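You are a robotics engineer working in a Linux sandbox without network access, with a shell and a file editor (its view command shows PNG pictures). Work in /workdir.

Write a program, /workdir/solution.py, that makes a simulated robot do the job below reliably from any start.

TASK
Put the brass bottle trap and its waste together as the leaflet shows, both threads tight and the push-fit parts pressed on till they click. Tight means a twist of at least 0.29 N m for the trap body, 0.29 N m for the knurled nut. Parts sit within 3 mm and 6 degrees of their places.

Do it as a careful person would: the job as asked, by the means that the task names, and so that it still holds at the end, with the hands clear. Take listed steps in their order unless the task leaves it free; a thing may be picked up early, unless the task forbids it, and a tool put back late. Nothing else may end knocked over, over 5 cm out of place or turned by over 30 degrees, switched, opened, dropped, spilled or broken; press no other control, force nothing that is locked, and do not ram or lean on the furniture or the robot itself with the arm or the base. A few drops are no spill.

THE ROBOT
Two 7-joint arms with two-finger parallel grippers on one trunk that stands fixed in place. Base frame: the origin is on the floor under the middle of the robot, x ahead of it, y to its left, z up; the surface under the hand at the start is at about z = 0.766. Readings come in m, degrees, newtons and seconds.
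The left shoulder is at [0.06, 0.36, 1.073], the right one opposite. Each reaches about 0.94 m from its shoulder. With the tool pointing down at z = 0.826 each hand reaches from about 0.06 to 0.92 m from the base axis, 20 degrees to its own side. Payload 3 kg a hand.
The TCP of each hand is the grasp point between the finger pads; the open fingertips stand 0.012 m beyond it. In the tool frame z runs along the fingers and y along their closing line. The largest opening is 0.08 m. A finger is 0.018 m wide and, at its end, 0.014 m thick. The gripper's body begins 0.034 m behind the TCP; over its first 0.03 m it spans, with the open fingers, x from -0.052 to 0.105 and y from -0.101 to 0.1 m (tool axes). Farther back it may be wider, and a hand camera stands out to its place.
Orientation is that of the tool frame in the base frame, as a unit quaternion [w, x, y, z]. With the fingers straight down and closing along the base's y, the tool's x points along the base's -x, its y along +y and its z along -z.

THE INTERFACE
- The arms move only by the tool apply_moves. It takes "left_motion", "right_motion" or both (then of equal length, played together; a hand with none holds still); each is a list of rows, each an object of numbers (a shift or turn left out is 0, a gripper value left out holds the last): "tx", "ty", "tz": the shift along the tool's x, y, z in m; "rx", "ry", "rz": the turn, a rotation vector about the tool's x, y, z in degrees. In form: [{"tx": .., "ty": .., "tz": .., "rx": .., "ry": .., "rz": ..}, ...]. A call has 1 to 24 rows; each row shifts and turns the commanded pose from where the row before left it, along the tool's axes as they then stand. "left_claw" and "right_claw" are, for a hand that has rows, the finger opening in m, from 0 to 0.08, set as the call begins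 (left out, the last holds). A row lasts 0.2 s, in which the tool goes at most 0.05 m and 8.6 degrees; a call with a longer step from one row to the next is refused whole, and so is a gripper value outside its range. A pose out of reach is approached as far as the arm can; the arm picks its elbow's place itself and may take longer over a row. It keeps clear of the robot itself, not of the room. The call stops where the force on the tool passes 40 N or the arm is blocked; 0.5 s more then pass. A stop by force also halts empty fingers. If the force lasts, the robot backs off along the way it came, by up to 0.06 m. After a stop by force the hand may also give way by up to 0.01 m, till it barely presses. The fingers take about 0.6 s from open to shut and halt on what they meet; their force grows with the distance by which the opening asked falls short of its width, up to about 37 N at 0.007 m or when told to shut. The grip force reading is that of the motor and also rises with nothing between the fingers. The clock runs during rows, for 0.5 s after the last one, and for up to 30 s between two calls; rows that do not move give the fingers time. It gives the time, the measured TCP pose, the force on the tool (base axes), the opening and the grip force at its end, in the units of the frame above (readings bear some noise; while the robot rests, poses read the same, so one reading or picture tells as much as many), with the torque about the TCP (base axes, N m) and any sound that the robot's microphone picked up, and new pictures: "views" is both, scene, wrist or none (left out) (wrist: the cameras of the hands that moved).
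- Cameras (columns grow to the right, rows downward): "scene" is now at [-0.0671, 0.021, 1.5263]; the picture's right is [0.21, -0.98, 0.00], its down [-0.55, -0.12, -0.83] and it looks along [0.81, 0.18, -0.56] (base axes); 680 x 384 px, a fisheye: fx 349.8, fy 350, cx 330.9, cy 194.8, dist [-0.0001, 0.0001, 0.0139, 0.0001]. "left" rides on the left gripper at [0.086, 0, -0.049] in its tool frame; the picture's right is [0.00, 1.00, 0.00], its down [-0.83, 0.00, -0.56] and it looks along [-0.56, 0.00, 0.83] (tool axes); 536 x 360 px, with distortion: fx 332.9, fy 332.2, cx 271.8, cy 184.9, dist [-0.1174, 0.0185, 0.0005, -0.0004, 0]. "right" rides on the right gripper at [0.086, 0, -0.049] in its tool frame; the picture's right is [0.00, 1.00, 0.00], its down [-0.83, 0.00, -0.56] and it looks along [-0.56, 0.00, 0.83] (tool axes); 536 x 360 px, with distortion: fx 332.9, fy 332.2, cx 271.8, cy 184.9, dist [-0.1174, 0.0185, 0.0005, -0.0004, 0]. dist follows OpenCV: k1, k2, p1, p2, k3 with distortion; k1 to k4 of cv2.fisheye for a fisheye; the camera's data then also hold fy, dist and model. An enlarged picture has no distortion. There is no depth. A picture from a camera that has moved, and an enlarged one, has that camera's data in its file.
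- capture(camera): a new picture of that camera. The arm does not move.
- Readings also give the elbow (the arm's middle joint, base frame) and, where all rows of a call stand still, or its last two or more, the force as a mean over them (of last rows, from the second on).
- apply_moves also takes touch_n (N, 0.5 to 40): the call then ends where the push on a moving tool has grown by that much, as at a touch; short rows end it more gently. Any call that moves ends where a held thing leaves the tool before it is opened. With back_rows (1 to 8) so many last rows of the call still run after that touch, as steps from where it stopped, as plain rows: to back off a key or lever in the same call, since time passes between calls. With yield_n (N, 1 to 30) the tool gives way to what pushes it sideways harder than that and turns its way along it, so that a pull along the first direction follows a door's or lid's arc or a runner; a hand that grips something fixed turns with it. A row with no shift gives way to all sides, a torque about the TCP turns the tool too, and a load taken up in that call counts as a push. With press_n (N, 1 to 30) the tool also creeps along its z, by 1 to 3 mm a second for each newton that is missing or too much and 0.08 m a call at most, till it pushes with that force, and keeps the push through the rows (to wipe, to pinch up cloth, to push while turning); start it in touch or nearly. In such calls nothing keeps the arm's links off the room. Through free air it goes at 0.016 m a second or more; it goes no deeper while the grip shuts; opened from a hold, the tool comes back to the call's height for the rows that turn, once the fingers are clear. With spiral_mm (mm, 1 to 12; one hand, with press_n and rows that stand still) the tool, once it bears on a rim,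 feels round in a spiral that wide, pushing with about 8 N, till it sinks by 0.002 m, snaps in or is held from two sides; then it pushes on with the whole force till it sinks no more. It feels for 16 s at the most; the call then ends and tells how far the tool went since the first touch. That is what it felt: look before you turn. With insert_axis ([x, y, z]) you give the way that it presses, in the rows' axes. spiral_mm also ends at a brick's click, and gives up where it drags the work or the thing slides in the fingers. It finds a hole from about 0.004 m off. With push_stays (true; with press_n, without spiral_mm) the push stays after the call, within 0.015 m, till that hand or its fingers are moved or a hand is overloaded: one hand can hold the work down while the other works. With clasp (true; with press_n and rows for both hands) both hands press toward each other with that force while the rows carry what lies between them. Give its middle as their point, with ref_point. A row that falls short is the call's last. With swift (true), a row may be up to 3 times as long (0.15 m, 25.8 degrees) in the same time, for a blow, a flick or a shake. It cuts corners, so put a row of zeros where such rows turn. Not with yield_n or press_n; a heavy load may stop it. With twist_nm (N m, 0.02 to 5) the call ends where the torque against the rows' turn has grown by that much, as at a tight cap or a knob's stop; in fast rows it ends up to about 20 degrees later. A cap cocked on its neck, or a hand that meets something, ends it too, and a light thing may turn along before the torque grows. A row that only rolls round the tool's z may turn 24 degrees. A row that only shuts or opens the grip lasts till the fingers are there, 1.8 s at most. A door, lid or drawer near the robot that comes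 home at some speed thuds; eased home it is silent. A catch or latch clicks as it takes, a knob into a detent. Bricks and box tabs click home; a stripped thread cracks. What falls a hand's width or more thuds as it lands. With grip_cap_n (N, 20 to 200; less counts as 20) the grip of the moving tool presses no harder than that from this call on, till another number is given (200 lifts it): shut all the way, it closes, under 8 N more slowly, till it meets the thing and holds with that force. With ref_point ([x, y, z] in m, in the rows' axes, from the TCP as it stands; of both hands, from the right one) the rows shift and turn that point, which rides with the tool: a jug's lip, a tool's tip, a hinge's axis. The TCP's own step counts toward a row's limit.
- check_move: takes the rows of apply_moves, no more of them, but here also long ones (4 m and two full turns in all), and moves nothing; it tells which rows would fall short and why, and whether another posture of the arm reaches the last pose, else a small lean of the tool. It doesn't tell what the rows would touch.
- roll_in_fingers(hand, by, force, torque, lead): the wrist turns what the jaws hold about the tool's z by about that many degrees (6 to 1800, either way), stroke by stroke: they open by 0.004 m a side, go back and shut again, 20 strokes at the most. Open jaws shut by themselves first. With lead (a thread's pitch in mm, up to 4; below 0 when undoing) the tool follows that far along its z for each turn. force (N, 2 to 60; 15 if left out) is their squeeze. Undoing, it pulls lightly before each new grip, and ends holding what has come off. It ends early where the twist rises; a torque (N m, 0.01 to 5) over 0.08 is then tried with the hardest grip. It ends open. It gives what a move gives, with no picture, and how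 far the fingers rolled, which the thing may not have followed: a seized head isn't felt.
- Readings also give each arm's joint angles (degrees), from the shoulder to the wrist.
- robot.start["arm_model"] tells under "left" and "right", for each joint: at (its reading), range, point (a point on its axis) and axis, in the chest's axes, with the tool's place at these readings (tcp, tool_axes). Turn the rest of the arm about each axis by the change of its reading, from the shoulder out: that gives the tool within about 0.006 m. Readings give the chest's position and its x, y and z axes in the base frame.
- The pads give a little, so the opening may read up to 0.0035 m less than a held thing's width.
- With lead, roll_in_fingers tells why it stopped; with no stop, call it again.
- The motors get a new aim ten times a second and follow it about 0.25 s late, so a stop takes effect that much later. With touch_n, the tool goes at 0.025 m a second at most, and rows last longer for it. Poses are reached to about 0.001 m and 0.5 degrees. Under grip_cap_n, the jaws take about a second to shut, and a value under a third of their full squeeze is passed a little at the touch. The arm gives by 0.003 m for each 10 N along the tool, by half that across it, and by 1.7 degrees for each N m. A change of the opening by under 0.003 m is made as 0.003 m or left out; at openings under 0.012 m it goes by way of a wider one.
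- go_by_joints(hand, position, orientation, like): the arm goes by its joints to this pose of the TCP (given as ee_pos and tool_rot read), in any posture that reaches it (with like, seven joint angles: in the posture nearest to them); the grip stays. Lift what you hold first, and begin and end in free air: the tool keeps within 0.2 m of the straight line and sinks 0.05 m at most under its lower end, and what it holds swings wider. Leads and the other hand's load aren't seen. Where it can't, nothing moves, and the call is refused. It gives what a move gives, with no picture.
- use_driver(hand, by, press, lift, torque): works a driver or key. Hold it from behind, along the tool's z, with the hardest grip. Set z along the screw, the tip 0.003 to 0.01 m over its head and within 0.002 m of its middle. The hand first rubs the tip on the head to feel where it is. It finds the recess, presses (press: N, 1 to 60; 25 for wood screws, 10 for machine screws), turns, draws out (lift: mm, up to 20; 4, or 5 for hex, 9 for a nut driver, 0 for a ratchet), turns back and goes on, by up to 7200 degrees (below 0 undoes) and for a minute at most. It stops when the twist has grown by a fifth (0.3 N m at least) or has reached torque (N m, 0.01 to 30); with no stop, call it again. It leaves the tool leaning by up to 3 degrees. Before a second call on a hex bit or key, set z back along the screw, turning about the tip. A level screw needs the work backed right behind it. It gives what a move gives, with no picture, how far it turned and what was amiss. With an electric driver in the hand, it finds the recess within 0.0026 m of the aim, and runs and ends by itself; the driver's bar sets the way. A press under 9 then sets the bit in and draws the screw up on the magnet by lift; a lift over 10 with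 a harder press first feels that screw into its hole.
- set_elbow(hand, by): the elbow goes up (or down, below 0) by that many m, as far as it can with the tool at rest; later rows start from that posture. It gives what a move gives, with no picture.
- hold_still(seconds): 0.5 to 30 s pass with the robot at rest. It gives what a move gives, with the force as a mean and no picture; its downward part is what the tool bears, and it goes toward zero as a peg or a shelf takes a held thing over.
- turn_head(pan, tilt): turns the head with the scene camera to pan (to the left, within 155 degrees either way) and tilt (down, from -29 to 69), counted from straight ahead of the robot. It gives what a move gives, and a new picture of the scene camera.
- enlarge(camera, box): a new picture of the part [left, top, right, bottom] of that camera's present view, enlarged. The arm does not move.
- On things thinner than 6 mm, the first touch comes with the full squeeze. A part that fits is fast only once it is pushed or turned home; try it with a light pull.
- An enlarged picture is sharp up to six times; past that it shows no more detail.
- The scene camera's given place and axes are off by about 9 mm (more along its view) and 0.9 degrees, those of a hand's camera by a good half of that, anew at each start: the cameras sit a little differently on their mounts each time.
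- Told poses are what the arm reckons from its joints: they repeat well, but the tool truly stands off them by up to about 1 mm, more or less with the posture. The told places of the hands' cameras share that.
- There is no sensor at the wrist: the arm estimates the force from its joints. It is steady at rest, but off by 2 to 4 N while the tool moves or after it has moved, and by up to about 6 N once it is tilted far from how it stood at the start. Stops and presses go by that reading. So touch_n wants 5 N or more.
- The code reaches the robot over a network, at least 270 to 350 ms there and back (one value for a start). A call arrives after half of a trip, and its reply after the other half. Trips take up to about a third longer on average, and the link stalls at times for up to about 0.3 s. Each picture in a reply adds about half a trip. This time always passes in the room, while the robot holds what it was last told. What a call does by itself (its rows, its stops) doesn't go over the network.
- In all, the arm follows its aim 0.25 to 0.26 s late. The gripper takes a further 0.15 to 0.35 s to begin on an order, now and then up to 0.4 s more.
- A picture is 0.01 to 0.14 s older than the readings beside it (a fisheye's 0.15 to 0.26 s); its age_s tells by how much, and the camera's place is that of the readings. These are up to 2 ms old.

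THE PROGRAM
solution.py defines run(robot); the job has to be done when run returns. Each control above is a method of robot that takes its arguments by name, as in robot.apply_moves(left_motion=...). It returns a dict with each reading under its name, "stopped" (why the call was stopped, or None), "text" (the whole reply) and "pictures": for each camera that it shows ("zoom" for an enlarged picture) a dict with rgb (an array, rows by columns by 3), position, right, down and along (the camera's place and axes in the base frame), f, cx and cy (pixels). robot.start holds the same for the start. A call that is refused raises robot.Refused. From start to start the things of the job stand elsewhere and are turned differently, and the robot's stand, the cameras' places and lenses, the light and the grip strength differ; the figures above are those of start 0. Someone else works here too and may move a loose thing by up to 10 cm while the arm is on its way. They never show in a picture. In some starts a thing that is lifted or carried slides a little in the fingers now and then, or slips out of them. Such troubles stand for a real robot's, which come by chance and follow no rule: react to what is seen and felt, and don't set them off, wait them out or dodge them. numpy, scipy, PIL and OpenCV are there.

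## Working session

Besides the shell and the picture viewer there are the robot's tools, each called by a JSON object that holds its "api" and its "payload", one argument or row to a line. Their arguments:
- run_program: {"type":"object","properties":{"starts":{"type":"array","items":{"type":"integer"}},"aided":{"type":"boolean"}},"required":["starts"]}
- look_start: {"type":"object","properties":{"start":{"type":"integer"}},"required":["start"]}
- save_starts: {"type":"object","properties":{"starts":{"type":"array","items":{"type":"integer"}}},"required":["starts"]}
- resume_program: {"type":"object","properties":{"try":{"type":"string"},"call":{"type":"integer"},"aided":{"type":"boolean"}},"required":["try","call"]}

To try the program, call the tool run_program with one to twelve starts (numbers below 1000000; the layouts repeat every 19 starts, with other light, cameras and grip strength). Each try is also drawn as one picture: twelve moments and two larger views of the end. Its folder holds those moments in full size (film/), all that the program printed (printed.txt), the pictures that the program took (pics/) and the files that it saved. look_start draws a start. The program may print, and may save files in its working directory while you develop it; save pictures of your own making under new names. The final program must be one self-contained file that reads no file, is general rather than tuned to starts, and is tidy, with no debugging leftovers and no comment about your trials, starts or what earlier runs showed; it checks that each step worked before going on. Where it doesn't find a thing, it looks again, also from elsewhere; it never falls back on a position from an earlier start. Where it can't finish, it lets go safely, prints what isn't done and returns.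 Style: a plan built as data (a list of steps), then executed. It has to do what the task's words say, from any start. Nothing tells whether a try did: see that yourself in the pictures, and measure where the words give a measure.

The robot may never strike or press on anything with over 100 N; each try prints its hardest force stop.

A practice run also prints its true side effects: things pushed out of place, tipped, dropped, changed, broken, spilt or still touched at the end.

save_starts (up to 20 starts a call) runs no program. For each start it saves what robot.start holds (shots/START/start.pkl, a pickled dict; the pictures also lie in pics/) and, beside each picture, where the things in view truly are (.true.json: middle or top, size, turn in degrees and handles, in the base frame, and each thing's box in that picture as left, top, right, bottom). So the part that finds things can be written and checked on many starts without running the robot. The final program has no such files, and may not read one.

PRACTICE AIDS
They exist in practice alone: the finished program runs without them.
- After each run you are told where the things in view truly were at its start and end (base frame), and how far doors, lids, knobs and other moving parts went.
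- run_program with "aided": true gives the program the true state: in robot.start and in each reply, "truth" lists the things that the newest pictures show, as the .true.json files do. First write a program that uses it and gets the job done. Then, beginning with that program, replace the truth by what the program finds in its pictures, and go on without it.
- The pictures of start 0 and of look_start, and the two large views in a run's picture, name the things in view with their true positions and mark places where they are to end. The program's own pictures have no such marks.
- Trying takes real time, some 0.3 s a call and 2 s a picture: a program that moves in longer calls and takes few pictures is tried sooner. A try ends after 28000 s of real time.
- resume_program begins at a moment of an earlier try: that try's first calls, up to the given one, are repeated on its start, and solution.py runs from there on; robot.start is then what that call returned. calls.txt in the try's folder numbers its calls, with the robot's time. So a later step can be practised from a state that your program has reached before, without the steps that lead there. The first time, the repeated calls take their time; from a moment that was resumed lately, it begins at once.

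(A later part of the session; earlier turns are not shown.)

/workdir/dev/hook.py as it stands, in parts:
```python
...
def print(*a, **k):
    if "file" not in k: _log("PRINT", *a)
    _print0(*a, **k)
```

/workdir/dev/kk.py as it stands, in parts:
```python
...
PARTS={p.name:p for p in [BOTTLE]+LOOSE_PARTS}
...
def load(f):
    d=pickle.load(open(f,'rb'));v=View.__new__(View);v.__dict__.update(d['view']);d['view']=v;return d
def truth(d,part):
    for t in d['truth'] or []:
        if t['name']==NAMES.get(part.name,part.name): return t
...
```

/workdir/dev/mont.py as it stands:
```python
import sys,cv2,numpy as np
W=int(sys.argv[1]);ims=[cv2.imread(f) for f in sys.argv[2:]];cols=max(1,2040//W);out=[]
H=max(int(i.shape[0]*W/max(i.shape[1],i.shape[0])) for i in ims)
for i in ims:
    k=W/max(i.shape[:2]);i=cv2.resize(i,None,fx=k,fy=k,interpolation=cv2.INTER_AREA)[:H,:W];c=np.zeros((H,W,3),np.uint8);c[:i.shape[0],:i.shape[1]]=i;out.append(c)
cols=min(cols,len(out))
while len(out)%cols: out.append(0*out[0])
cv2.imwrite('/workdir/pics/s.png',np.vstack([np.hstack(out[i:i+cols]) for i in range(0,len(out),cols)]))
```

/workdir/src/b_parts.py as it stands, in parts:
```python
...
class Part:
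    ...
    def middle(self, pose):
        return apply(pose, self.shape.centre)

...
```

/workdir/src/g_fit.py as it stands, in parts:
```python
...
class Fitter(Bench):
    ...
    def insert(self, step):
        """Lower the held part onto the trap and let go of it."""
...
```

```bash
cd /workdir; cat src/h_screw.py src/i_plan.py; cat dev/hook.py dev/drop.py dev/sm.sh dev/kk.py dev/t_exam.py
```

```text
PITCH = 2.0    # mm
TURNS = 3
TIGHT = 0.32   # N m: over the twist asked, as the arm only estimates it
AIM = 0.5      # N m
STIFF = 0.055  # N m by which the twist grows for each degree once the seal bears


class Plumber(Fitter):
    """Screwing the threaded parts tight."""

    def __init__(self, robot):
        super().__init__(robot)
        self.turned = {}

    def screw_tight(self, step):
        part, room = step.part, self.room
        self.turned.setdefault(part, 0.0)
        tool, span = self.take_up_strokes(step)
        hand, posture, roll = self.hand, self.hand.joints, lean_of(tool) > 179

        def at(angle, turned):
            """The tool at an angle along its stroke, when the part has been turned so far."""
            height = part.seat + PITCH * max(0, TURNS - turned / 360)
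            return room.on_axis(height, -angle) @ tool

        def sweep(first, last, per_row, driving):
            angles = np.linspace(first, last, int(abs(last - first) / per_row) + 2)[1:]
            hand.play([at(angle, self.turned[part] + driving * (angle - first)) for angle in angles])
            self.turned[part] += driving * (last - first)
            return last

        angle, twists = 0.0, [0.0]
        while not is_tight(twists) and len(twists) < 16:
            if angle > span - 14:
                angle = sweep(angle, 0, 22 if roll else 8.3, False)
                if abs(hand.joints - posture).max() > 5:  # the elbow creeps from stroke to stroke
                    with suppress(self.robot.Refused):
                        hand.swing_to(hand.pose, posture)
            if abs(hand.shut(step.squeeze) / MM - part.width + 1) > 3:
                hand.open(opening_for(part, 10))
                raise Trouble("the fingers do not get hold of it")
            free = 360 * TURNS - 6 - self.turned[part]
            if free > 3:
                angle = sweep(angle, min(span, angle + free), 12 if roll else 8.3, True)
                hand.open(opening_for(part, 10))
            else:
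                angle = sweep(angle, angle + max(4.5, 2 + (AIM - max(0, twists[-1])) / STIFF), 2, True)
                twists.append(self.let_go_and_weigh(part))
        if not roll:
            sweep(angle, 0, 8.3, False)
        hand.glide(hand.pose @ shift(-Z * 0.05), 0.02)
        if not is_tight(twists):
            raise Trouble(f"the twist is only {twists[-1]:.2f} N m")
        self.check_thread(step)

    def let_go_and_weigh(self, part):
        """The twist that the fingers hold: the drop in the torque as they open."""
        hand = self.hand
        held = hand.reading("moment")[2]
        hand.open(opening_for(part, 10))
        hand.play([hand.pose] * 3)
        return held - hand.reading("moment")[2]

    def take_up_strokes(self, step):
        """Bring a hand round the part, at the beginning of the longest stroke that it can make.

        Gives the tool's pose there in the frame of the part, and the stroke's angle.
        """
        part, room = step.part, self.room
        height = part.seat + PITCH * max(0, TURNS - self.turned[part] / 360)
        room.fitted[part] = shift(Z * (height * MM - room.fitted[part][2, 3])) @ room.fitted[part]
        options = []
        for span, tilt, yaw in itertools.product(step.strokes, step.tilts, YAWS):
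            tool = tool_pose(Z * step.grip * MM, yaw, tilt)
            tool = shift(-0.004 * tool[:3, 2] * [1, 1, 0]) @ tool
            arc = [room.on_axis(height, -angle) @ tool for angle in np.linspace(0, span, 7)]
            options.append(Option(250 / span + abs(tilt - step.tilts[0]) / 30, [arc[0] @ shift(-Z * 0.05), *arc]))
        option = self.choose(options, opening_for(part, 10), room.fitted)
        self.travel(option)
        tool = inverse(room.on_axis(height)) @ option.path[1]
        span = 6 * -rotation_of(option.path[2] @ inverse(option.path[1]))[2]
        self.hand.open(opening_for(part, 10))
        self.locate_trap(self.hand.look(part.middle(room.pose_of(part)), part.shape.reach + 0.03), part)
        if self.hand.feel(room.on_axis(height) @ tool, 8, 0.005):
            self.hand.glide(option.path[0])
            raise Trouble("the fingers met something on their way in")
        return tool, span

    def check_thread(self, step):
        """Check in a picture that the part has gone all the way down its thread."""
        part, room = step.part, self.room
        room.fitted[part] = seat = shift(Z * part.seat * MM) @ turn(Z * (step.heading or 0))
        pose = self.inspect(PutOn(part, step.onto, part.seat + 8, part.seat, part.seat))
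        room.fitted.setdefault(part, seat)
        if pose is None or room.height_of(pose) > part.seat + 2.5:
            raise Trouble("it is not screwed home")


def is_tight(twists):
    """Whether the twist was enough in three grips, or in two and well over that in one of them."""
    return sum((twist > TIGHT) + (twist > AIM - 0.05) / 2 for twist in twists) > 2


# ---------------------------------------------------------------- the plan

@dataclass
class Prepare:
    words: str
    action: str

    def do(self, plumber):
        getattr(plumber, self.action)()


@dataclass
class PutOn:
    """Put a part on the trap. The heights are those of its foot over the board, in mm."""
    part: Part
    onto: Part
    mouth: float            # where it first meets the trap if it is off the axis
    release: float          # how far it is carried down
    rest: float             # where it comes to rest
    click: bool = False
    heading: float = None
    lean: float = 4.5       # the most it may lean there, until the next part presses it flat

    @property
    def words(self):
        return f"put the {self.part.name} on the {self.onto.name}" + " till it clicks" * self.click

    def do(self, plumber):
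        plumber.put_on(self)


@dataclass
class Screw:
    """Screw a part tight, gripped so many mm over its foot, with one of the tilts and strokes."""
    part: Part
    onto: Part
    grip: float
    tilts: tuple
    strokes: tuple
    squeeze: float = 200
    heading: float = None

    @property
    def words(self):
        return f"screw the {self.part.name} tight"

    def do(self, plumber):
        plumber.screw_tight(self)


PLAN = [
    Prepare("find the bottle", "find_kit"),
    Prepare("measure the bottle's place", "measure_kit"),
    Prepare("find the parts", "find_parts"),
    PutOn(BLACK_SEAL, BOTTLE, mouth=83, release=81.5, rest=66),
    PutOn(BODY, BOTTLE, mouth=83, release=77, rest=77, heading=-82),
    Screw(BODY, BOTTLE, grip=67, tilts=(0,), strokes=(180, 140, 100), heading=-90),
    PutOn(TUBE, BODY, mouth=137, release=93, rest=93),
    PutOn(WASHER, TUBE, mouth=203, release=166, rest=137, lean=14),
    PutOn(NUT, TUBE, mouth=187, release=164, rest=134),
    Screw(NUT, BODY, grip=13, tilts=(-62, -72, -82), strokes=(100, 80, 60), squeeze=30),
    PutOn(WASTE, TUBE, mouth=203, release=187, rest=187, click=True),
    PutOn(WHITE_SEAL, WASTE, mouth=237, release=235.5, rest=231),
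    PutOn(FLANGE, WASTE, mouth=237, release=225, rest=225, click=True),
    PutOn(CATCHER, FLANGE, mouth=243, release=225, rest=225),
    PutOn(DOME, CATCHER, mouth=261, release=251, rest=251, click=True),
    Prepare("take the hands clear", "park_both"),
]
LOOSE_PARTS = [step.part for step in PLAN if isinstance(step, PutOn)]
TRIES = 7


def attempt(plumber, step):
    """Do a step, again if need be. Tells whether it worked."""
    for _ in range(TRIES):
        try:
            step.do(plumber)
            return True
        except Exception as trouble:
            print(f"Trying to {step.words}: {trouble}")
        try:
            plumber.recover()
        except Exception as trouble:
            print(f"Putting it back: {trouble}")
    return False


def run(robot):
    plumber = Plumber(robot)
    for index, step in enumerate(PLAN):
        if not attempt(plumber, step):
            attempt(plumber, PLAN[-1])
            print("Not done:", "; ".join(step.words for step in PLAN[index:-1] or [step]))
            return
    print("The trap is put together.")

# ================================================================ development hook
import time as _time, pickle as _pickle, traceback as _tb
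np.set_printoptions(precision=2, suppress=True, linewidth=250)
_LOG = open("log.txt", "w"); _S = dict(n=0, clock=0, truth=[], pic=0, views=[], p=None)
def _log(*a): print("%4d %5.0f" % (_S["n"], _S["clock"]), *a, file=_LOG, flush=True)
_NAMES = {"bottle": "trap bottle", "flange": "waste flange", "dome": "waste dome"}
def _truth(part):
    for t in _S["truth"] or []:
        if t["name"] == _NAMES.get(part.name, part.name): return "TRUE %s yaw %s tilt %s z %s" % (t["centre"], t["yaw"], t["tilt"], t["foot_top_z"])
    return ""
def _pose(part, T):
    return "None" if T is None else "mid %s lean %.1f head %.1f foot %.1f" % ((part.middle(T) * 1e3), lean_of(T), heading_of(T[:3, 0]), T[2, 3] * 1e3)
class _Proxy:
    def __init__(s, r): s.r = r; s.start = r.start; s.Refused = r.Refused
    def __getattr__(s, name):
        f = getattr(s.r, name)
        def call(**k):
            if _S["clock"] > _LIMIT: raise _Over()
            try: rep = f(**k)
            except s.r.Refused as e:
                _log("REFUSED", name, str(e)[:300]); raise
            _S["n"] += 1; _S["clock"] = rep.get("clock", _S["clock"])
            if rep.get("truth"): _S["truth"] = rep["truth"]
            h = k.get("hand") or ("left" if "left_motion" in k else "right" if "right_motion" in k else None)
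            if h:
                extra = [l for l in rep["text"].split("\n") if not l.startswith(("left_", "right_", "clock", "chest", "head ", "left joints allow", "right joints allow", "stops so far", "stopped in"))]
                T = shift(rep[h + "_ee_pos"]); T[:3, :3] = Rotation.from_quat(np.roll(rep[h + "_tool_rot"], -1)).as_matrix()
                _log("   ", name[:5], h[0], len(k.get(h + "_motion", [])), {a.replace(h, ""): (round(b, 4) if isinstance(b, float) else b) for a, b in k.items() if not isinstance(b, list) and a != "hand"} or "",
                     T[:3, 3] * 1e3, "y%.1f l%.1f" % (wrapped(heading_of(T[:3, 1]) - 90), 180 - lean_of(T)), "F", rep[h + "_wrist_force"], "M", rep[h + "_moment"], "w%.1f" % (rep[h + "_gripper_width"] * 1e3),
                     "q", np.round(rep[h + "_joint angles"]).astype(int), (rep["stopped"] or "")[:70], extra or "")
            return rep
        return call
_fits = []
_fit0 = fit
def fit(view, part, pose, freedoms, blockers=()):
    hit = _fit0(view, part, pose, freedoms, blockers); _fits.append((view, part, hit[0], hit[1], list(blockers))); return hit
_look0 = Camera.look
def _look(s, *a):
    v = _look0(s, *a); v.n = _S["n"]; v.cam = s.name; _S["view"] = v; return v
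Camera.look = _look
def _draw(tag, view, items):
    im = cv2.resize(view.rgb, None, fx=2, fy=2, interpolation=cv2.INTER_CUBIC)
    for part, T, bl in items:
        for u in view.project(outline(view, part, T, bl, 5)[0]): cv2.circle(im, (int((2 * u[0] + .5) * 8), int((2 * u[1] + .5) * 8)), 8, (255, 0, 255), -1, cv2.LINE_AA, shift=3)
    cv2.putText(im, "%d %s" % (view.n, tag), (5, 24), 0, .8, (0, 255, 0), 2); cv2.imwrite("v%04d_%s.jpg" % (view.n, tag.split()[0]), im[..., ::-1], [1, 85])
def _keep(kind, view, **k):
    view.maps = {}; v = {a: b for a, b in view.__dict__.items()}; _pickle.dump(dict(kind=kind, view=v, truth=_S["truth"], **k), open("k%04d_%s.pkl" % (view.n, kind), "wb"))
def _state(p):
    h = p.hand
    return dict(kit=p.room.kit.copy(), fitted={a.name: b for a, b in p.room.fitted.items()}, loose={a.name: b for a, b in p.room.loose.items()}, tool=h.measured, width=float(h.reading("gripper_width")), load=h.load and (h.load[0].name, h.load[1]))
def _wrap(cls, name, after):
    f = getattr(cls, name)
    def g(s, *a, **k):
        i = len(_fits); st = _state(s) if s.room else None
        try: r = f(s, *a, **k)
        except Trouble as e:
            _log(name, "TROUBLE", e)
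            if name == "line_up": after(s, a, None, _fits[i:], st)
            raise
        after(s, a, r, _fits[i:], st); return r
    setattr(cls, name, g)
def _sc(fs, part): return " ".join("%.2f" % f[2] for f in fs if f[1] is part)
def _a_examine(s, a, r, fs, st):
    _log("EXAMINE", a[0].name, _sc(fs, a[0]), _pose(a[0], r), _truth(a[0])); _draw("examine " + a[0].name, _S["view"], [(a[0], fs[-1][3] if r is None else r, fs[-1][4])]); _keep("examine", _S["view"], part=a[0].name, state=st, result=r)
def _a_locate(s, a, r, fs, st): _log("LOCATE", a[1].name, "%.2f" % fs[-1][2], "kit", s.room.kit[:3, 3] * 1e3, "moved", (s.room.kit - st["kit"])[:2, 3] * 1e3, "fine", (s.room.pose_of(a[1]) - fs[-1][3])[:2, 3] * 1e3, _truth(a[1])); _S["loc"] = (fs[-1][1], s.room.pose_of(a[1]), fs[-1][4])
def _a_line(s, a, r, fs, st):
    part, h = a[0].part, s.hand
    if h.load and fs:
        d = (h.measured @ h.load[1]); e = h.measured @ st["load"][1]
        _log("LINEUP", part.name, _sc(fs, part), "in-hand change", (part.middle(d) - part.middle(e)) * 1e3, "foot", (d - e)[:3, 3] * 1e3, rotation_of(d @ inverse(e)), _pose(part, d), _truth(part))
        _draw("lineup " + part.name, _S["view"], [(part, d, h.solids()[:6]), _S["loc"]]); _keep("lineup", _S["view"], part=part.name, state=st, after=_state(s))
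def _a_inspect(s, a, r, fs, st):
    part = a[1].part; _log("INSPECT", part.name, _sc(fs, part), _pose(part, r), "height %.1f" % s.room.height_of(r) if r is not None else "", _truth(part))
    _draw("inspect " + part.name, _S["view"], [(part, fs[-1][3] if r is None else r, fs[-1][4]), _S["loc"]]); _keep("inspect", _S["view"], part=part.name, state=st, after=_state(s), result=r)
def _a_survey(s, a, r, fs, st):
    for part in a[1]: _log("SURVEY", part.name, _pose(part, s.room.loose.get(part)))
    for v in a[0]: _draw("survey", v, [(p, T, []) for p, T in s.room.loose.items()]); _keep("survey", v, state=st)
def _a_cal(s, a, r, fs, st): _log("CAL", a[0].side, _sc(fs, BOTTLE), "kit", s.room.kit[:3, 3] * 1e3, "%.2f" % heading_of(s.room.kit[:3, 0]), a[0].camera.correction[:3, 3] * 1e3, rotation_of(a[0].camera.correction), _truth(BOTTLE))
_wrap(Bench, "examine", _a_examine); _wrap(Bench, "locate_trap", _a_locate); _wrap(Fitter, "line_up", _a_line); _wrap(Fitter, "find_on_trap", _a_inspect); _wrap(Bench, "survey", _a_survey); _wrap(Bench, "calibrate_from", _a_cal)
_wrap(Bench, "touch_bottle", lambda s, a, r, fs, st: _log("TOUCH lift %.1f" % (r * 1e3)))
_wrap(Plumber, "let_go_and_weigh", lambda s, a, r, fs, st: _log("TWIST %.2f turned %.1f" % (r, s.turned[a[0]]), _truth(a[0])))
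_wrap(Fitter, "press", lambda s, a, r, fs, st: _log("PRESSED", a[0].part.name, r))
def _trace(cls):
    f = cls.do
    def g(s, p):
        try: f(s, p)
        except Trouble: raise
        except Exception: _log(_tb.format_exc()); raise
    cls.do = g
for _c in (Prepare, PutOn, Screw): _trace(_c)
cv2.setNumThreads(1)
_attempt0 = attempt
_UNTIL = None
_RESUME = None
_LIMIT = 1700
class _Over(BaseException): pass
def _load(p):
    d = _pickle.load(open("/workdir/runs/%s/step%02d.pkl" % _RESUME, "rb")); st = d["state"]; P = {q.name: q for q in [BOTTLE] + LOOSE_PARTS}
    p.room = Room(st["kit"]); p.room.fitted = {P[a]: b for a, b in st["fitted"].items()}; p.room.loose = {P[a]: b for a, b in st["loose"].items()}
    for i, h in enumerate(p.hands):
        h.camera.correction, h.pose, h.opening, h.reply = d["corr"][i], d["pose"][i], d["opening"][i], p.robot.r.start
        if h.side == d["side"]: p.hand = h
    p.head_pose, p.turned = d["head"], {P[a]: b for a, b in d["turned"].items()}; _S["n"] = d["n"]
def attempt(p, step):
    if _RESUME and PLAN.index(step) < _RESUME[1]: return True
    if _RESUME and PLAN.index(step) == _RESUME[1] and p.room is None: _load(p)
    if _UNTIL is not None and step is not PLAN[-1] and PLAN.index(step) >= _UNTIL: return False
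    _log("=====", PLAN.index(step), step.words, "cpu %.0f" % _time.process_time(), "real %.0f" % (_time.time() - _T0))
    if p.room:
        _pickle.dump(dict(state=_state(p), corr=[h.camera.correction for h in p.hands], grey=[h.camera.grey for h in p.hands] + [p.head.grey], pose=[h.pose for h in p.hands], opening=[h.opening for h in p.hands], side=p.hand.side, head=p.head_pose, turned={a.name: b for a, b in p.turned.items()}, n=_S["n"]), open("step%02d.pkl" % PLAN.index(step), "wb"))
    try: return _attempt0(p, step)
    except Exception:
        _log(_tb.format_exc()); print(_tb.format_exc()[-600:]); return False
_run0 = run
def run(robot):
    r = _Proxy(robot)
    if _RESUME: r.start = _pickle.load(open("/workdir/runs/%s/start.pkl" % _RESUME[0], "rb"))
    _pickle.dump(dict(r.start), open("start.pkl", "wb"))
    try: _run0(r)
    except _Over: print("DEV TIME LIMIT")
    import resource; _log("END", "cpu %.0f" % _time.process_time(), "real %.0f" % (_time.time() - _T0), "rss %d" % (resource.getrusage(0).ru_maxrss / 1024))
_T0 = _time.time()

_print0 = print
def print(*a, **k):
    if "file" not in k: _log("PRINT", *a)
    _print0(*a, **k)
# ================================================================ development: injected drops
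import os as _os
_seed = int(abs(hash(_os.getcwd()))) % 2**31
try: _seed = int(_os.getcwd().split("start")[-1])
except Exception: pass
_rng = np.random.default_rng(_seed)
TRIES = 9
_DROPS = {WASHER: 1, WHITE_SEAL: 2}
_MODES = ["carry", "carry", "carry", "hover", "off"]
_UNTIL = None
_LIMIT = 2000
_line0 = Fitter.line_up
def _line(s, step):
    part, hand, room = step.part, s.hand, s.room
    if _DROPS.get(part, 0) <= 0: return _line0(s, step)
    _DROPS[part] -= 1; mode = _rng.choice(_MODES)
    if mode == "off":
        heading = _line0(s, step); a = _rng.uniform(0, 6.28); off = _rng.uniform(1.5, 3.5) * MM * np.array([np.cos(a), np.sin(a), 0])
        hand.load = part, inverse(hand.pose) @ shift(off) @ hand.pose @ hand.load[1]; _log("PRINT DEV off-centre", off * 1e3); return heading
    o = s.choose(s.placings(step, hand.load[1]), opening_for(part, 10), room.fitted, [hand]); start = hand.pose[:3, 3].copy()
    share = 0 if mode == "hover" else _rng.uniform(0.05, 0.8)
    way = (start - o.path[0][:3, 3]) * [1, 1, 0]
    s.travel(o)
    if share: hand.glide(shift(way * share) @ hand.pose)
    v = -unit(way) * _rng.uniform(0, 0.012) * (share > .2)
    _log("PRINT DEV drop", mode, "%.2f" % share, "at", (hand.pose @ hand.load[1])[:3, 3] - room.kit[:3, 3])
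    hand.load = None
    hand.play([shift(v * i) @ hand.pose for i in (1, 2, 3)], **{hand.side + "_claw": float(hand.grasped + 0.012)})
    hand.play([hand.pose] * 2)
    hand.play([hand.pose], **{hand.side + "_claw": 0.0})
    raise Trouble("it slipped out of the fingers")
Fitter.line_up = _line
#!/bin/bash
# sm.sh RUN [from to] : one-line summary of events per step
awk -v a=${2:-0} -v b=${3:-9999} '$1>=a && $1<=b' /workdir/runs/$1/log.txt | python3 -c "
import sys,re
for l in sys.stdin:
    n=l.split()[0] if l.strip() else ''
    if '=====' in l: m=re.search(r'(\d+) ===== (\d+) (.*) cpu (\d+)',l);print('\n[%s t%s c%s] %s:'%(n,m[1],m[4],' '.join(m[3].split()[2:4])),end=' ')
    elif 'EXAMINE' in l: s=re.findall(r' (\d\.\d\d)',l.split('mid')[0].split('None')[0]);print('E'+max(s,default='')[1:]+('!None' if 'None' in l else ''),end=' ')
    elif 'LINEUP' in l: m=re.search(r'change \[([^\]]*)\].*\] \[([^\]]*)\] mid',l);d=max(abs(float(x)) for x in m[1].split());r=max(abs(float(x)) for x in m[2].split());s=re.findall(r' (\d\.\d\d)',l.split('in-hand')[0]);print('LU%s(%.1f,%.0fd)'%(max(s)[1:],d,r),end=' ')
    elif 'LOCATE' in l: m=re.search(r' (-?\d\.\d\d) kit.*moved \[([^\]]*)\]',l);print('L%s(%.1f)'%(m[1][1:],max(abs(float(x)) for x in m[2].split())),end=' ')
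    elif 'INSPECT' in l: m=re.search(r'lean ([\d.]+).*height ([\d.]+)',l);s=re.findall(r' (\d\.\d\d)',l.split('mid')[0].split('None')[0]);print('I%s'%max(s,default='')[1:]+('(l%s,h%s)'%(m[1],m[2]) if m else '!None'),end=' ')
    elif 'TWIST' in l: m=re.search(r'TWIST (\S+) turned (\d+)',l);print('T%s@%s'%(m[1],m[2]),end=' ')
    elif 'PRESSED' in l: print('PRESS',l.split()[-1],end=' ')
    elif 'PRINT' in l: print('<<%s %s>>'%(n,l.split('PRINT')[1].strip().split(': ')[-1][:70]),end=' ')
    elif 'REFUSED' in l: print('<<%s %s>>'%(n,l.split('REFUSED')[1][:90].strip()),end=' ')
    elif 'SURVEY' in l and 'None' in l: print('nosurvey:'+l.split('SURVEY')[1].split('None')[0].strip(),end=' ')
    elif 'Error' in l: print(l.strip(),end=' ')
    elif 'END' in l: print(l.strip())
    if re.search(r'^ *\d+ +\d+ +(apply|go_by)',l):
        if 'spiral' in l: print('SPIRAL',end=' ')
        for h in re.findall(r'heard: ([^\x27]*)',l): print('('+h+')',end=' ')
        if 'leant' in l or 'blocked' in l: print('!!%s CONTACT'%n,end=' ')
"
"""load kept views with the current source"""
import sys,pickle,glob,numpy as np,cv2,types
src=''.join(open(f).read() for f in sorted(glob.glob('/workdir/src/[a-i]_*.py')))
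S=types.ModuleType('S');sys.modules['S']=S;exec(compile(src,'S','exec'),S.__dict__)
globals().update({k:v for k,v in S.__dict__.items() if not k.startswith('__')})
np.set_printoptions(precision=2,suppress=True,linewidth=200)
PARTS={p.name:p for p in [BOTTLE]+LOOSE_PARTS}
NAMES={"bottle":"trap bottle","flange":"waste flange","dome":"waste dome"}
def load(f):
    d=pickle.load(open(f,'rb'));v=View.__new__(View);v.__dict__.update(d['view']);d['view']=v;return d
def truth(d,part):
    for t in d['truth'] or []:
        if t['name']==NAMES.get(part.name,part.name): return t
def draw(view,items,k=3,crop=None):
    im=cv2.resize(view.rgb,None,fx=k,fy=k,interpolation=cv2.INTER_CUBIC);us=[]
    for (part,T,bl),c in zip(items,[(255,0,255),(0,255,0),(0,255,255)]*3):
        u=view.project(outline(view,part,T,bl,4)[0]);us.append(u)
        for p in u: cv2.circle(im,(int((k*p[0]+(k-1)/2)*8),int((k*p[1]+(k-1)/2)*8)),8,c,-1,cv2.LINE_AA,shift=3)
    if crop is not None:
        lo=np.maximum(us[0].min(0)*k-crop,0).astype(int);hi=(us[0].max(0)*k+crop).astype(int);im=im[lo[1]:hi[1],lo[0]:hi[0]]
    return im
def show(ims,W=1000):
    for i,im in enumerate(ims): cv2.imwrite('/tmp/_m%d.png'%i,im[...,::-1])
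    import subprocess;subprocess.run(['python3','/workdir/dev/mont.py',str(W)]+['/tmp/_m%d.png'%i for i in range(len(ims))])
from kk import *
import sys,time
cv2.setNumThreads(1)
class H:
    def __init__(s,st,v): s.st=st;s.v=v
    def solids(s): return [(a,s.st['tool']@p) for a,p in fingers(s.st['width'])]
    def look(s,*a): return s.v
ims=[]
for f in sorted(sum([glob.glob('/workdir/runs/%s_examine.pkl'%a) for a in sys.argv[1].split(',')],[])):
    d=load(f);part=PARTS[d['part']];v=d['view'];t=truth(d,part);st=d['state']
    if not hasattr(v,'grey'): continue
    if len(sys.argv)>2 and sys.argv[2] not in ('all','show') and not any(n in part.name for n in sys.argv[2].split(',')): continue
    b=Fitter.__new__(Fitter);b.room=Room(st['kit']);b.room.fitted={PARTS[a]:T for a,T in st['fitted'].items()};b.room.loose={PARTS[a]:T for a,T in st['loose'].items()};b.hand=H(st,v);b.misses=[]
    b.fallen={part} if 'fallen' in sys.argv else set()
    g=b.room.loose[part];sc=[]
    def ff(*a,**k):
        h=fit(*a,**k);sc.append(h);return h
    S.fit=ff;t0=time.time();T=b.examine(part)
    P=lambda T:None if T is None else '%s l%.0f'%((part.middle(T)*1e3).round(1),lean_of(T))
    print(f[14:-12],part.name[:6],'%.1fs'%(time.time()-t0),'guess',P(g),'->',P(T),'was',P(d['result']),'TRUE',t and (t['centre'],t['tilt']),'%.2f'%max(h[0] for h in sc),flush=True)
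    if 'v' in sys.argv:
        for h in sc: print('     %.2f'%h[0],P(h[1]))
    if 'show' in sys.argv: ims.append(draw(v,[(part,g if T is None else T,b.room.stack())],2))
if ims: show(ims,1400)
```

```bash
cd /workdir; cat dev/ed.py; cat dev/fall.py; ls runs | tail -30; ls runs/027_start3 | head -60; python3 - <<'E'
import sys; sys.path.insert(0,'dev')
from kk import *
for f in sorted(glob.glob('/workdir/runs/027_start*/k*_fallen.pkl')):
    d=load(f);p=PARTS[d['part']];t=truth(d,p)
    print(f[14:],p.name,t and (t['centre'],t['tilt']), 'home',(p.middle(d['home'])*1e3).round())
E
```

```text
def sub(f,a,b,n=1):
    s=open('/workdir/src/'+f).read(); assert s.count(a)==n,(f,a,s.count(a)); open('/workdir/src/'+f,'w').write(s.replace(a,b))
def between(f,a,b,new):
    s=open('/workdir/src/'+f).read(); assert s.count(a)==1,(f,a,s.count(a)); i=s.index(a); j=s.index(b,i+len(a)) if b else len(s)
    open('/workdir/src/'+f,'w').write(s[:i]+new+s[j:])
# ================================================================ development: how do dropped parts land?
_rng = np.random.default_rng(int(_time.time() * 1000) % 2**31)
@dataclass
class Fall:
    step: object
    words = "drop"
    def do(s, p):
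        part, room = s.step.part, p.room
        try: p.take(s.step)
        except Trouble as e:
            _log("PRINT no take", part.name, e); p.recover(); p.origin = None; return
        hand = p.hand; start = hand.pose[:3, 3].copy(); home = p.origin[1]
        h = _rng.uniform(0.5, 1) * (s.step.mouth + 35) * MM - 0.03
        hand.glide(shift(Z * max(0.02, h - 0.04)) @ hand.pose)
        v = Z * 0.012; share = 0
        if _rng.uniform() < 0.35:
            way = (room.kit[:3, 3] - start) * [1, 1, 0]; share = _rng.uniform(0.1, 0.5); v = unit(way) * 0.012
            hand.glide(shift(way * share + Z * 0.04) @ hand.pose)
        at = (hand.pose @ hand.load[1])[:3, 3] - home[:3, 3]; hand.load = None
        hand.play([shift(v * i) @ hand.pose for i in (1, 2, 3)], **{hand.side + "_claw": float(hand.grasped + 0.008)})
        hand.play([hand.pose] * 8)
        p.origin, p.failed_grips = None, []
        p.robot.capture(camera="scene")
        t = [t for t in _S["truth"] if t["name"] == _NAMES.get(part.name, part.name)]
        if not t:
            p.park(hand); p.robot.capture(camera="scene"); t = [t for t in _S["truth"] if t["name"] == _NAMES.get(part.name, part.name)]
        if not t: _log("FALL", part.name, "unseen"); return
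        t = t[0]; c = np.array(t["centre"])
        _log("FALL", part.name, "from", (at * 1e3).round(), "moved", ((c - part.middle(home)) * 1e3).round(), "tilt", t["tilt"], "kit", (apply(inverse(room.kit), c) * 1e3).round())
        room.loose[part] = shift(c - part.shape.centre)
        try:
            for height, yaw in (0.14 + part.shape.height / 2, 0), (0.08, 60):
                p.look_down_on(c, height, yaw); p.hand.open(opening_for(part, 14))
                view = p.hand.look(c, part.shape.reach + 0.035); _keep("fallen", view, part=part.name, state=_state(p), home=home)
        except Trouble as e: _log("PRINT no look", e)
@dataclass
class Over:
    words = "overview"
    def do(s, p):
        for v in p.overview(): _keep("over", v, state=_state(p))
PLAN[3:] = [Fall(s) for s in PLAN if isinstance(s, PutOn) and not s.part.wall] + [Over(), PLAN[-1]]
TRIES = 1
023_start7
023_start8
023_start9
024_start1
024_start11
024_start13
024_start14
024_start20
024_start4
025_start200
025_start201
025_start202
025_start203
025_start204
025_start205
026_start206
026_start207
026_start208
026_start209
026_start210
026_start211
026_start212
027_start0
027_start10
027_start3
027_start5
027_start6
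027_start7
027_start8
027_start9
calls.txt
film
film.png
k0029_survey.pkl
k0030_survey.pkl
k0031_survey.pkl
k0032_survey.pkl
k0036_examine.pkl
k0038_examine.pkl
k0049_fallen.pkl
k0051_fallen.pkl
k0055_examine.pkl
k0057_examine.pkl
k0069_fallen.pkl
k0071_fallen.pkl
k0075_examine.pkl
k0077_examine.pkl
k0088_fallen.pkl
k0090_fallen.pkl
k0094_examine.pkl
k0096_examine.pkl
k0107_fallen.pkl
k0109_fallen.pkl
k0112_examine.pkl
k0114_examine.pkl
k0126_fallen.pkl
k0128_fallen.pkl
k0130_examine.pkl
k0132_examine.pkl
k0144_fallen.pkl
k0146_fallen.pkl
k0149_examine.pkl
k0151_examine.pkl
k0162_fallen.pkl
k0164_fallen.pkl
k0167_examine.pkl
k0169_examine.pkl
k0181_fallen.pkl
k0183_fallen.pkl
k0186_over.pkl
k0187_over.pkl
k0188_over.pkl
k0189_over.pkl
log.txt
pics
printed.txt
solution.py
start.pkl
step01.pkl
step02.pkl
step03.pkl
step04.pkl
step05.pkl
step06.pkl
step07.pkl
step08.pkl
step09.pkl
step10.pkl
step11.pkl
step12.pkl
027_start0/k0049_fallen.pkl trap body ([0.683, 0.275, 0.808], 0) home [685. 290. 808.]
027_start0/k0051_fallen.pkl trap body ([0.683, 0.275, 0.808], 0) home [685. 290. 808.]
027_start0/k0069_fallen.pkl inlet tube ([0.672, 0.188, 0.83], 0) home [759. 235. 830.]
027_start0/k0073_fallen.pkl inlet tube ([0.672, 0.188, 0.83], 0) home [759. 235. 830.]
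027_start0/k0092_fallen.pkl blue washer ([0.598, 0.219, 0.778], 0) home [606. 271. 786.]
027_start0/k0094_fallen.pkl blue washer ([0.598, 0.219, 0.778], 0) home [606. 271. 786.]
027_start0/k0112_fallen.pkl knurled nut ([0.619, -0.066, 0.784], 0) home [621. -64. 784.]
027_start0/k0114_fallen.pkl knurled nut ([0.619, -0.066, 0.784], 0) home [621. -64. 784.]
027_start0/k0130_fallen.pkl waste body ([0.533, 0.0, 0.8], 0) home [534.   1. 800.]
027_start0/k0134_fallen.pkl waste body ([0.533, 0.0, 0.8], 0) home [534.   1. 800.]
027_start0/k0150_fallen.pkl flange ([0.548, -0.133, 0.79], 30) home [ 533. -180.  784.]
027_start0/k0152_fallen.pkl flange ([0.548, -0.133, 0.79], 30) home [ 533. -180.  784.]
027_start0/k0169_fallen.pkl hair catcher ([0.606, 0.05, 0.793], 0) home [619.  10. 793.]
027_start0/k0171_fallen.pkl hair catcher ([0.606, 0.05, 0.793], 0) home [619.  10. 793.]
027_start0/k0189_fallen.pkl dome ([0.62, -0.155, 0.783], 0) home [ 621. -155.  783.]
027_start0/k0191_fallen.pkl dome ([0.62, -0.155, 0.783], 0) home [ 621. -155.  783.]
027_start10/k0049_fallen.pkl trap body ([0.683, 0.224, 0.808], 0) home [683. 238. 809.]
027_start10/k0053_fallen.pkl trap body ([0.683, 0.224, 0.808], 0) home [683. 238. 809.]
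027_start10/k0071_fallen.pkl inlet tube ([0.758, 0.185, 0.83], 0) home [758. 183. 831.]
027_start10/k0073_fallen.pkl inlet tube ([0.758, 0.185, 0.83], 0) home [758. 183. 831.]
027_start10/k0091_fallen.pkl blue washer ([0.606, 0.22, 0.786], 0) home [605. 219. 787.]
027_start10/k0093_fallen.pkl blue washer ([0.606, 0.22, 0.786], 0) home [605. 219. 787.]
027_start10/k0111_fallen.pkl knurled nut ([0.62, -0.116, 0.784], 0) home [ 620. -116.  785.]
027_start10/k0113_fallen.pkl knurled nut ([0.62, -0.116, 0.784], 0) home [ 620. -116.  785.]
027_start10/k0130_fallen.pkl waste body ([0.547, -0.017, 0.8], 0) home [533. -51. 801.]
027_start10/k0132_fallen.pkl waste body ([0.547, -0.017, 0.8], 0) home [533. -51. 801.]
027_start10/k0147_fallen.pkl flange ([0.533, -0.23, 0.784], 0) home [ 533. -231.  785.]
027_start10/k0151_fallen.pkl flange ([0.533, -0.23, 0.784], 0) home [ 533. -231.  785.]
027_start10/k0168_fallen.pkl hair catcher ([0.599, -0.015, 0.786], 109) home [619. -40. 794.]
027_start10/k0170_fallen.pkl hair catcher ([0.599, -0.015, 0.786], 109) home [619. -40. 794.]
027_start10/k0187_fallen.pkl dome ([0.598, -0.051, 0.784], 6) home [ 621. -205.  784.]
027_start10/k0189_fallen.pkl dome ([0.598, -0.051, 0.784], 6) home [ 621. -205.  784.]
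027_start3/k0049_fallen.pkl trap body ([0.684, 0.125, 0.808], 0) home [684. 141. 808.]
027_start3/k0051_fallen.pkl trap body ([0.684, 0.125, 0.808], 0) home [684. 141. 808.]
027_start3/k0069_fallen.pkl inlet tube ([0.696, 0.046, 0.83], 0) home [759.  86. 830.]
027_start3/k0071_fallen.pkl inlet tube ([0.696, 0.046, 0.83], 0) home [759.  86. 830.]
027_start3/k0088_fallen.pkl blue washer ([0.605, 0.121, 0.786], 0) home [606. 121. 787.]
027_start3/k0090_fallen.pkl blue washer ([0.605, 0.121, 0.786], 0) home [606. 121. 787.]
027_start3/k0107_fallen.pkl knurled nut ([0.62, -0.217, 0.784], 0) home [ 620. -215.  785.]
027_start3/k0109_fallen.pkl knurled nut ([0.62, -0.217, 0.784], 0) home [ 620. -215.  785.]
027_start3/k0126_fallen.pkl waste body ([0.555, -0.186, 0.8], 180) home [ 533. -150.  800.]
027_start3/k0128_fallen.pkl waste body ([0.555, -0.186, 0.8], 180) home [ 533. -150.  800.]
027_start3/k0144_fallen.pkl flange ([0.554, -0.187, 0.83], 28) home [ 533. -330.  784.]
027_start3/k0146_fallen.pkl flange ([0.554, -0.187, 0.83], 28) home [ 533. -330.  784.]
027_start3/k0162_fallen.pkl hair catcher ([0.618, -0.141, 0.793], 0) home [ 618. -140.  793.]
027_start3/k0164_fallen.pkl hair catcher ([0.618, -0.141, 0.793], 0) home [ 618. -140.  793.]
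027_start3/k0181_fallen.pkl dome ([0.607, -0.247, 0.795], 54) home [ 620. -305.  784.]
027_start3/k0183_fallen.pkl dome ([0.607, -0.247, 0.795], 54) home [ 620. -305.  784.]
027_start5/k0050_fallen.pkl trap body ([0.764, 0.143, 0.808], 0) home [783. 190. 808.]
027_start5/k0054_fallen.pkl trap body ([0.764, 0.143, 0.808], 0) home [783. 190. 808.]
027_start5/k0073_fallen.pkl inlet tube ([0.821, 0.109, 0.83], 0) home [858. 135. 830.]
027_start5/k0075_fallen.pkl inlet tube ([0.821, 0.109, 0.83], 0) home [858. 135. 830.]
027_start5/k0091_fallen.pkl blue washer ([0.705, 0.169, 0.786], 0) home [705. 170. 786.]
027_start5/k0093_fallen.pkl blue washer ([0.705, 0.169, 0.786], 0) home [705. 170. 786.]
027_start5/k0111_fallen.pkl knurled nut ([0.709, -0.097, 0.784], 0) home [ 719. -164.  784.]
027_start5/k0113_fallen.pkl knurled nut ([0.709, -0.097, 0.784], 0) home [ 719. -164.  784.]
027_start5/k0130_fallen.pkl waste body ([0.557, -0.065, 0.79], 77) home [ 632. -100.  800.]
027_start5/k0132_fallen.pkl waste body ([0.557, -0.065, 0.79], 77) home [ 632. -100.  800.]
027_start5/k0148_fallen.pkl flange ([0.657, -0.168, 0.793], 48) home [ 632. -279.  784.]
027_start5/k0150_fallen.pkl flange ([0.657, -0.168, 0.793], 48) home [ 632. -279.  784.]
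027_start5/k0207_fallen.pkl dome ([0.721, -0.255, 0.783], 0) home [ 720. -254.  783.]
027_start5/k0209_fallen.pkl dome ([0.721, -0.255, 0.783], 0) home [ 720. -254.  783.]
027_start6/k0051_fallen.pkl trap body ([0.783, 0.274, 0.808], 0) home [782. 288. 808.]
027_start6/k0053_fallen.pkl trap body ([0.783, 0.274, 0.808], 0) home [782. 288. 808.]
027_start6/k0070_fallen.pkl inlet tube ([0.858, 0.234, 0.83], 0) home [858. 232. 830.]
027_start6/k0072_fallen.pkl inlet tube ([0.858, 0.234, 0.83], 0) home [858. 232. 830.]
027_start6/k0090_fallen.pkl blue washer ([0.701, 0.234, 0.783], 13) home [704. 268. 786.]
027_start6/k0092_fallen.pkl blue washer ([0.701, 0.234, 0.783], 13) home [704. 268. 786.]
027_start6/k0111_fallen.pkl knurled nut ([0.66, 0.064, 0.795], 153) home [719. -67. 784.]
027_start6/k0113_fallen.pkl knurled nut ([0.66, 0.064, 0.795], 153) home [719. -67. 784.]
027_start6/k0129_fallen.pkl waste body ([0.633, 0.0, 0.8], 0) home [632.  -2. 800.]
027_start6/k0131_fallen.pkl waste body ([0.633, 0.0, 0.8], 0) home [632.  -2. 800.]
027_start6/k0146_fallen.pkl flange ([0.632, -0.18, 0.784], 0) home [ 632. -182.  784.]
027_start6/k0148_fallen.pkl flange ([0.632, -0.18, 0.784], 0) home [ 632. -182.  784.]
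027_start6/k0164_fallen.pkl hair catcher ([0.718, 0.008, 0.793], 0) home [717.   8. 793.]
027_start6/k0166_fallen.pkl hair catcher ([0.718, 0.008, 0.793], 0) home [717.   8. 793.]
027_start6/k0184_fallen.pkl dome ([0.72, -0.155, 0.783], 0) home [ 720. -155.  783.]
027_start6/k0186_fallen.pkl dome ([0.72, -0.155, 0.783], 0) home [ 720. -155.  783.]
027_start7/k0052_fallen.pkl trap body ([0.631, 0.096, 0.817], 14) home [682. 190. 808.]
027_start7/k0054_fallen.pkl trap body ([0.631, 0.096, 0.817], 14) home [682. 190. 808.]
027_start7/k0070_fallen.pkl inlet tube ([0.757, 0.135, 0.83], 0) home [757. 135. 830.]
027_start7/k0072_fallen.pkl inlet tube ([0.757, 0.135, 0.83], 0) home [757. 135. 830.]
027_start7/k0090_fallen.pkl blue washer ([0.604, 0.171, 0.786], 0) home [603. 170. 787.]
027_start7/k0092_fallen.pkl blue washer ([0.604, 0.171, 0.786], 0) home [603. 170. 787.]
027_start7/k0110_fallen.pkl knurled nut ([0.621, -0.165, 0.784], 0) home [ 619. -165.  785.]
027_start7/k0112_fallen.pkl knurled nut ([0.621, -0.165, 0.784], 0) home [ 619. -165.  785.]
027_start7/k0128_fallen.pkl waste body ([0.533, -0.1, 0.8], 0) home [ 531. -100.  800.]
027_start7/k0132_fallen.pkl waste body ([0.533, -0.1, 0.8], 0) home [ 531. -100.  800.]
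027_start7/k0147_fallen.pkl flange ([0.534, -0.28, 0.784], 0) home [ 534. -279.  784.]
027_start7/k0149_fallen.pkl flange ([0.534, -0.28, 0.784], 0) home [ 534. -279.  784.]
027_start7/k0165_fallen.pkl hair catcher ([0.618, -0.089, 0.793], 0) home [619. -90. 793.]
027_start7/k0167_fallen.pkl hair catcher ([0.618, -0.089, 0.793], 0) home [619. -90. 793.]
027_start7/k0184_fallen.pkl dome ([0.606, -0.155, 0.802], 0) home [ 622. -254.  784.]
027_start7/k0186_fallen.pkl dome ([0.606, -0.155, 0.802], 0) home [ 622. -254.  784.]
027_start8/k0049_fallen.pkl trap body ([0.734, 0.225, 0.808], 0) home [734. 240. 808.]
027_start8/k0051_fallen.pkl trap body ([0.734, 0.225, 0.808], 0) home [734. 240. 808.]
027_start8/k0068_fallen.pkl inlet tube ([0.809, 0.185, 0.83], 0) home [809. 185. 830.]
027_start8/k0070_fallen.pkl inlet tube ([0.809, 0.185, 0.83], 0) home [809. 185. 830.]
027_start8/k0087_fallen.pkl blue washer ([0.655, 0.22, 0.786], 0) home [656. 220. 786.]
027_start8/k0089_fallen.pkl blue washer ([0.655, 0.22, 0.786], 0) home [656. 220. 786.]
027_start8/k0107_fallen.pkl knurled nut ([0.67, -0.115, 0.784], 0) home [ 670. -115.  784.]
027_start8/k0109_fallen.pkl knurled nut ([0.67, -0.115, 0.784], 0) home [ 670. -115.  784.]
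027_start8/k0126_fallen.pkl waste body ([0.604, -0.085, 0.8], 180) home [583. -49. 800.]
027_start8/k0128_fallen.pkl waste body ([0.604, -0.085, 0.8], 180) home [583. -49. 800.]
027_start8/k0144_fallen.pkl flange ([0.6, -0.174, 0.794], 158) home [ 584. -229.  784.]
027_start8/k0146_fallen.pkl flange ([0.6, -0.174, 0.794], 158) home [ 584. -229.  784.]
027_start8/k0162_fallen.pkl hair catcher ([0.668, -0.04, 0.793], 0) home [669. -40. 793.]
027_start8/k0164_fallen.pkl hair catcher ([0.668, -0.04, 0.793], 0) home [669. -40. 793.]
027_start8/k0181_fallen.pkl dome ([0.67, -0.205, 0.783], 0) home [ 670. -206.  783.]
027_start8/k0183_fallen.pkl dome ([0.67, -0.205, 0.783], 0) home [ 670. -206.  783.]
027_start9/k0058_fallen.pkl trap body ([0.758, 0.241, 0.808], 0) home [759. 256. 808.]
027_start9/k0060_fallen.pkl trap body ([0.758, 0.241, 0.808], 0) home [759. 256. 808.]
027_start9/k0080_fallen.pkl inlet tube ([0.858, 0.185, 0.83], 0) home [859. 184. 830.]
027_start9/k0082_fallen.pkl inlet tube ([0.858, 0.185, 0.83], 0) home [859. 184. 830.]
027_start9/k0100_fallen.pkl blue washer ([0.693, 0.141, 0.786], 24) home [707. 220. 787.]
027_start9/k0102_fallen.pkl blue washer ([0.693, 0.141, 0.786], 24) home [707. 220. 787.]
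027_start9/k0120_fallen.pkl knurled nut ([0.661, 0.006, 0.792], 160) home [ 720. -114.  785.]
027_start9/k0122_fallen.pkl knurled nut ([0.661, 0.006, 0.792], 160) home [ 720. -114.  785.]
027_start9/k0139_fallen.pkl waste body ([0.476, 0.038, 0.791], 77) home [632. -49. 800.]
027_start9/k0141_fallen.pkl waste body ([0.476, 0.038, 0.791], 77) home [632. -49. 800.]
027_start9/k0157_fallen.pkl flange ([0.661, -0.068, 0.784], 0) home [ 633. -229.  784.]
027_start9/k0159_fallen.pkl flange ([0.661, -0.068, 0.784], 0) home [ 633. -229.  784.]
027_start9/k0175_fallen.pkl hair catcher ([0.718, -0.04, 0.793], 0) home [718. -40. 793.]
027_start9/k0177_fallen.pkl hair catcher ([0.718, -0.04, 0.793], 0) home [718. -40. 793.]
027_start9/k0193_fallen.pkl dome ([0.72, -0.205, 0.783], 0) home [ 720. -204.  784.]
027_start9/k0195_fallen.pkl dome ([0.72, -0.205, 0.783], 0) home [ 720. -204.  784.]
```

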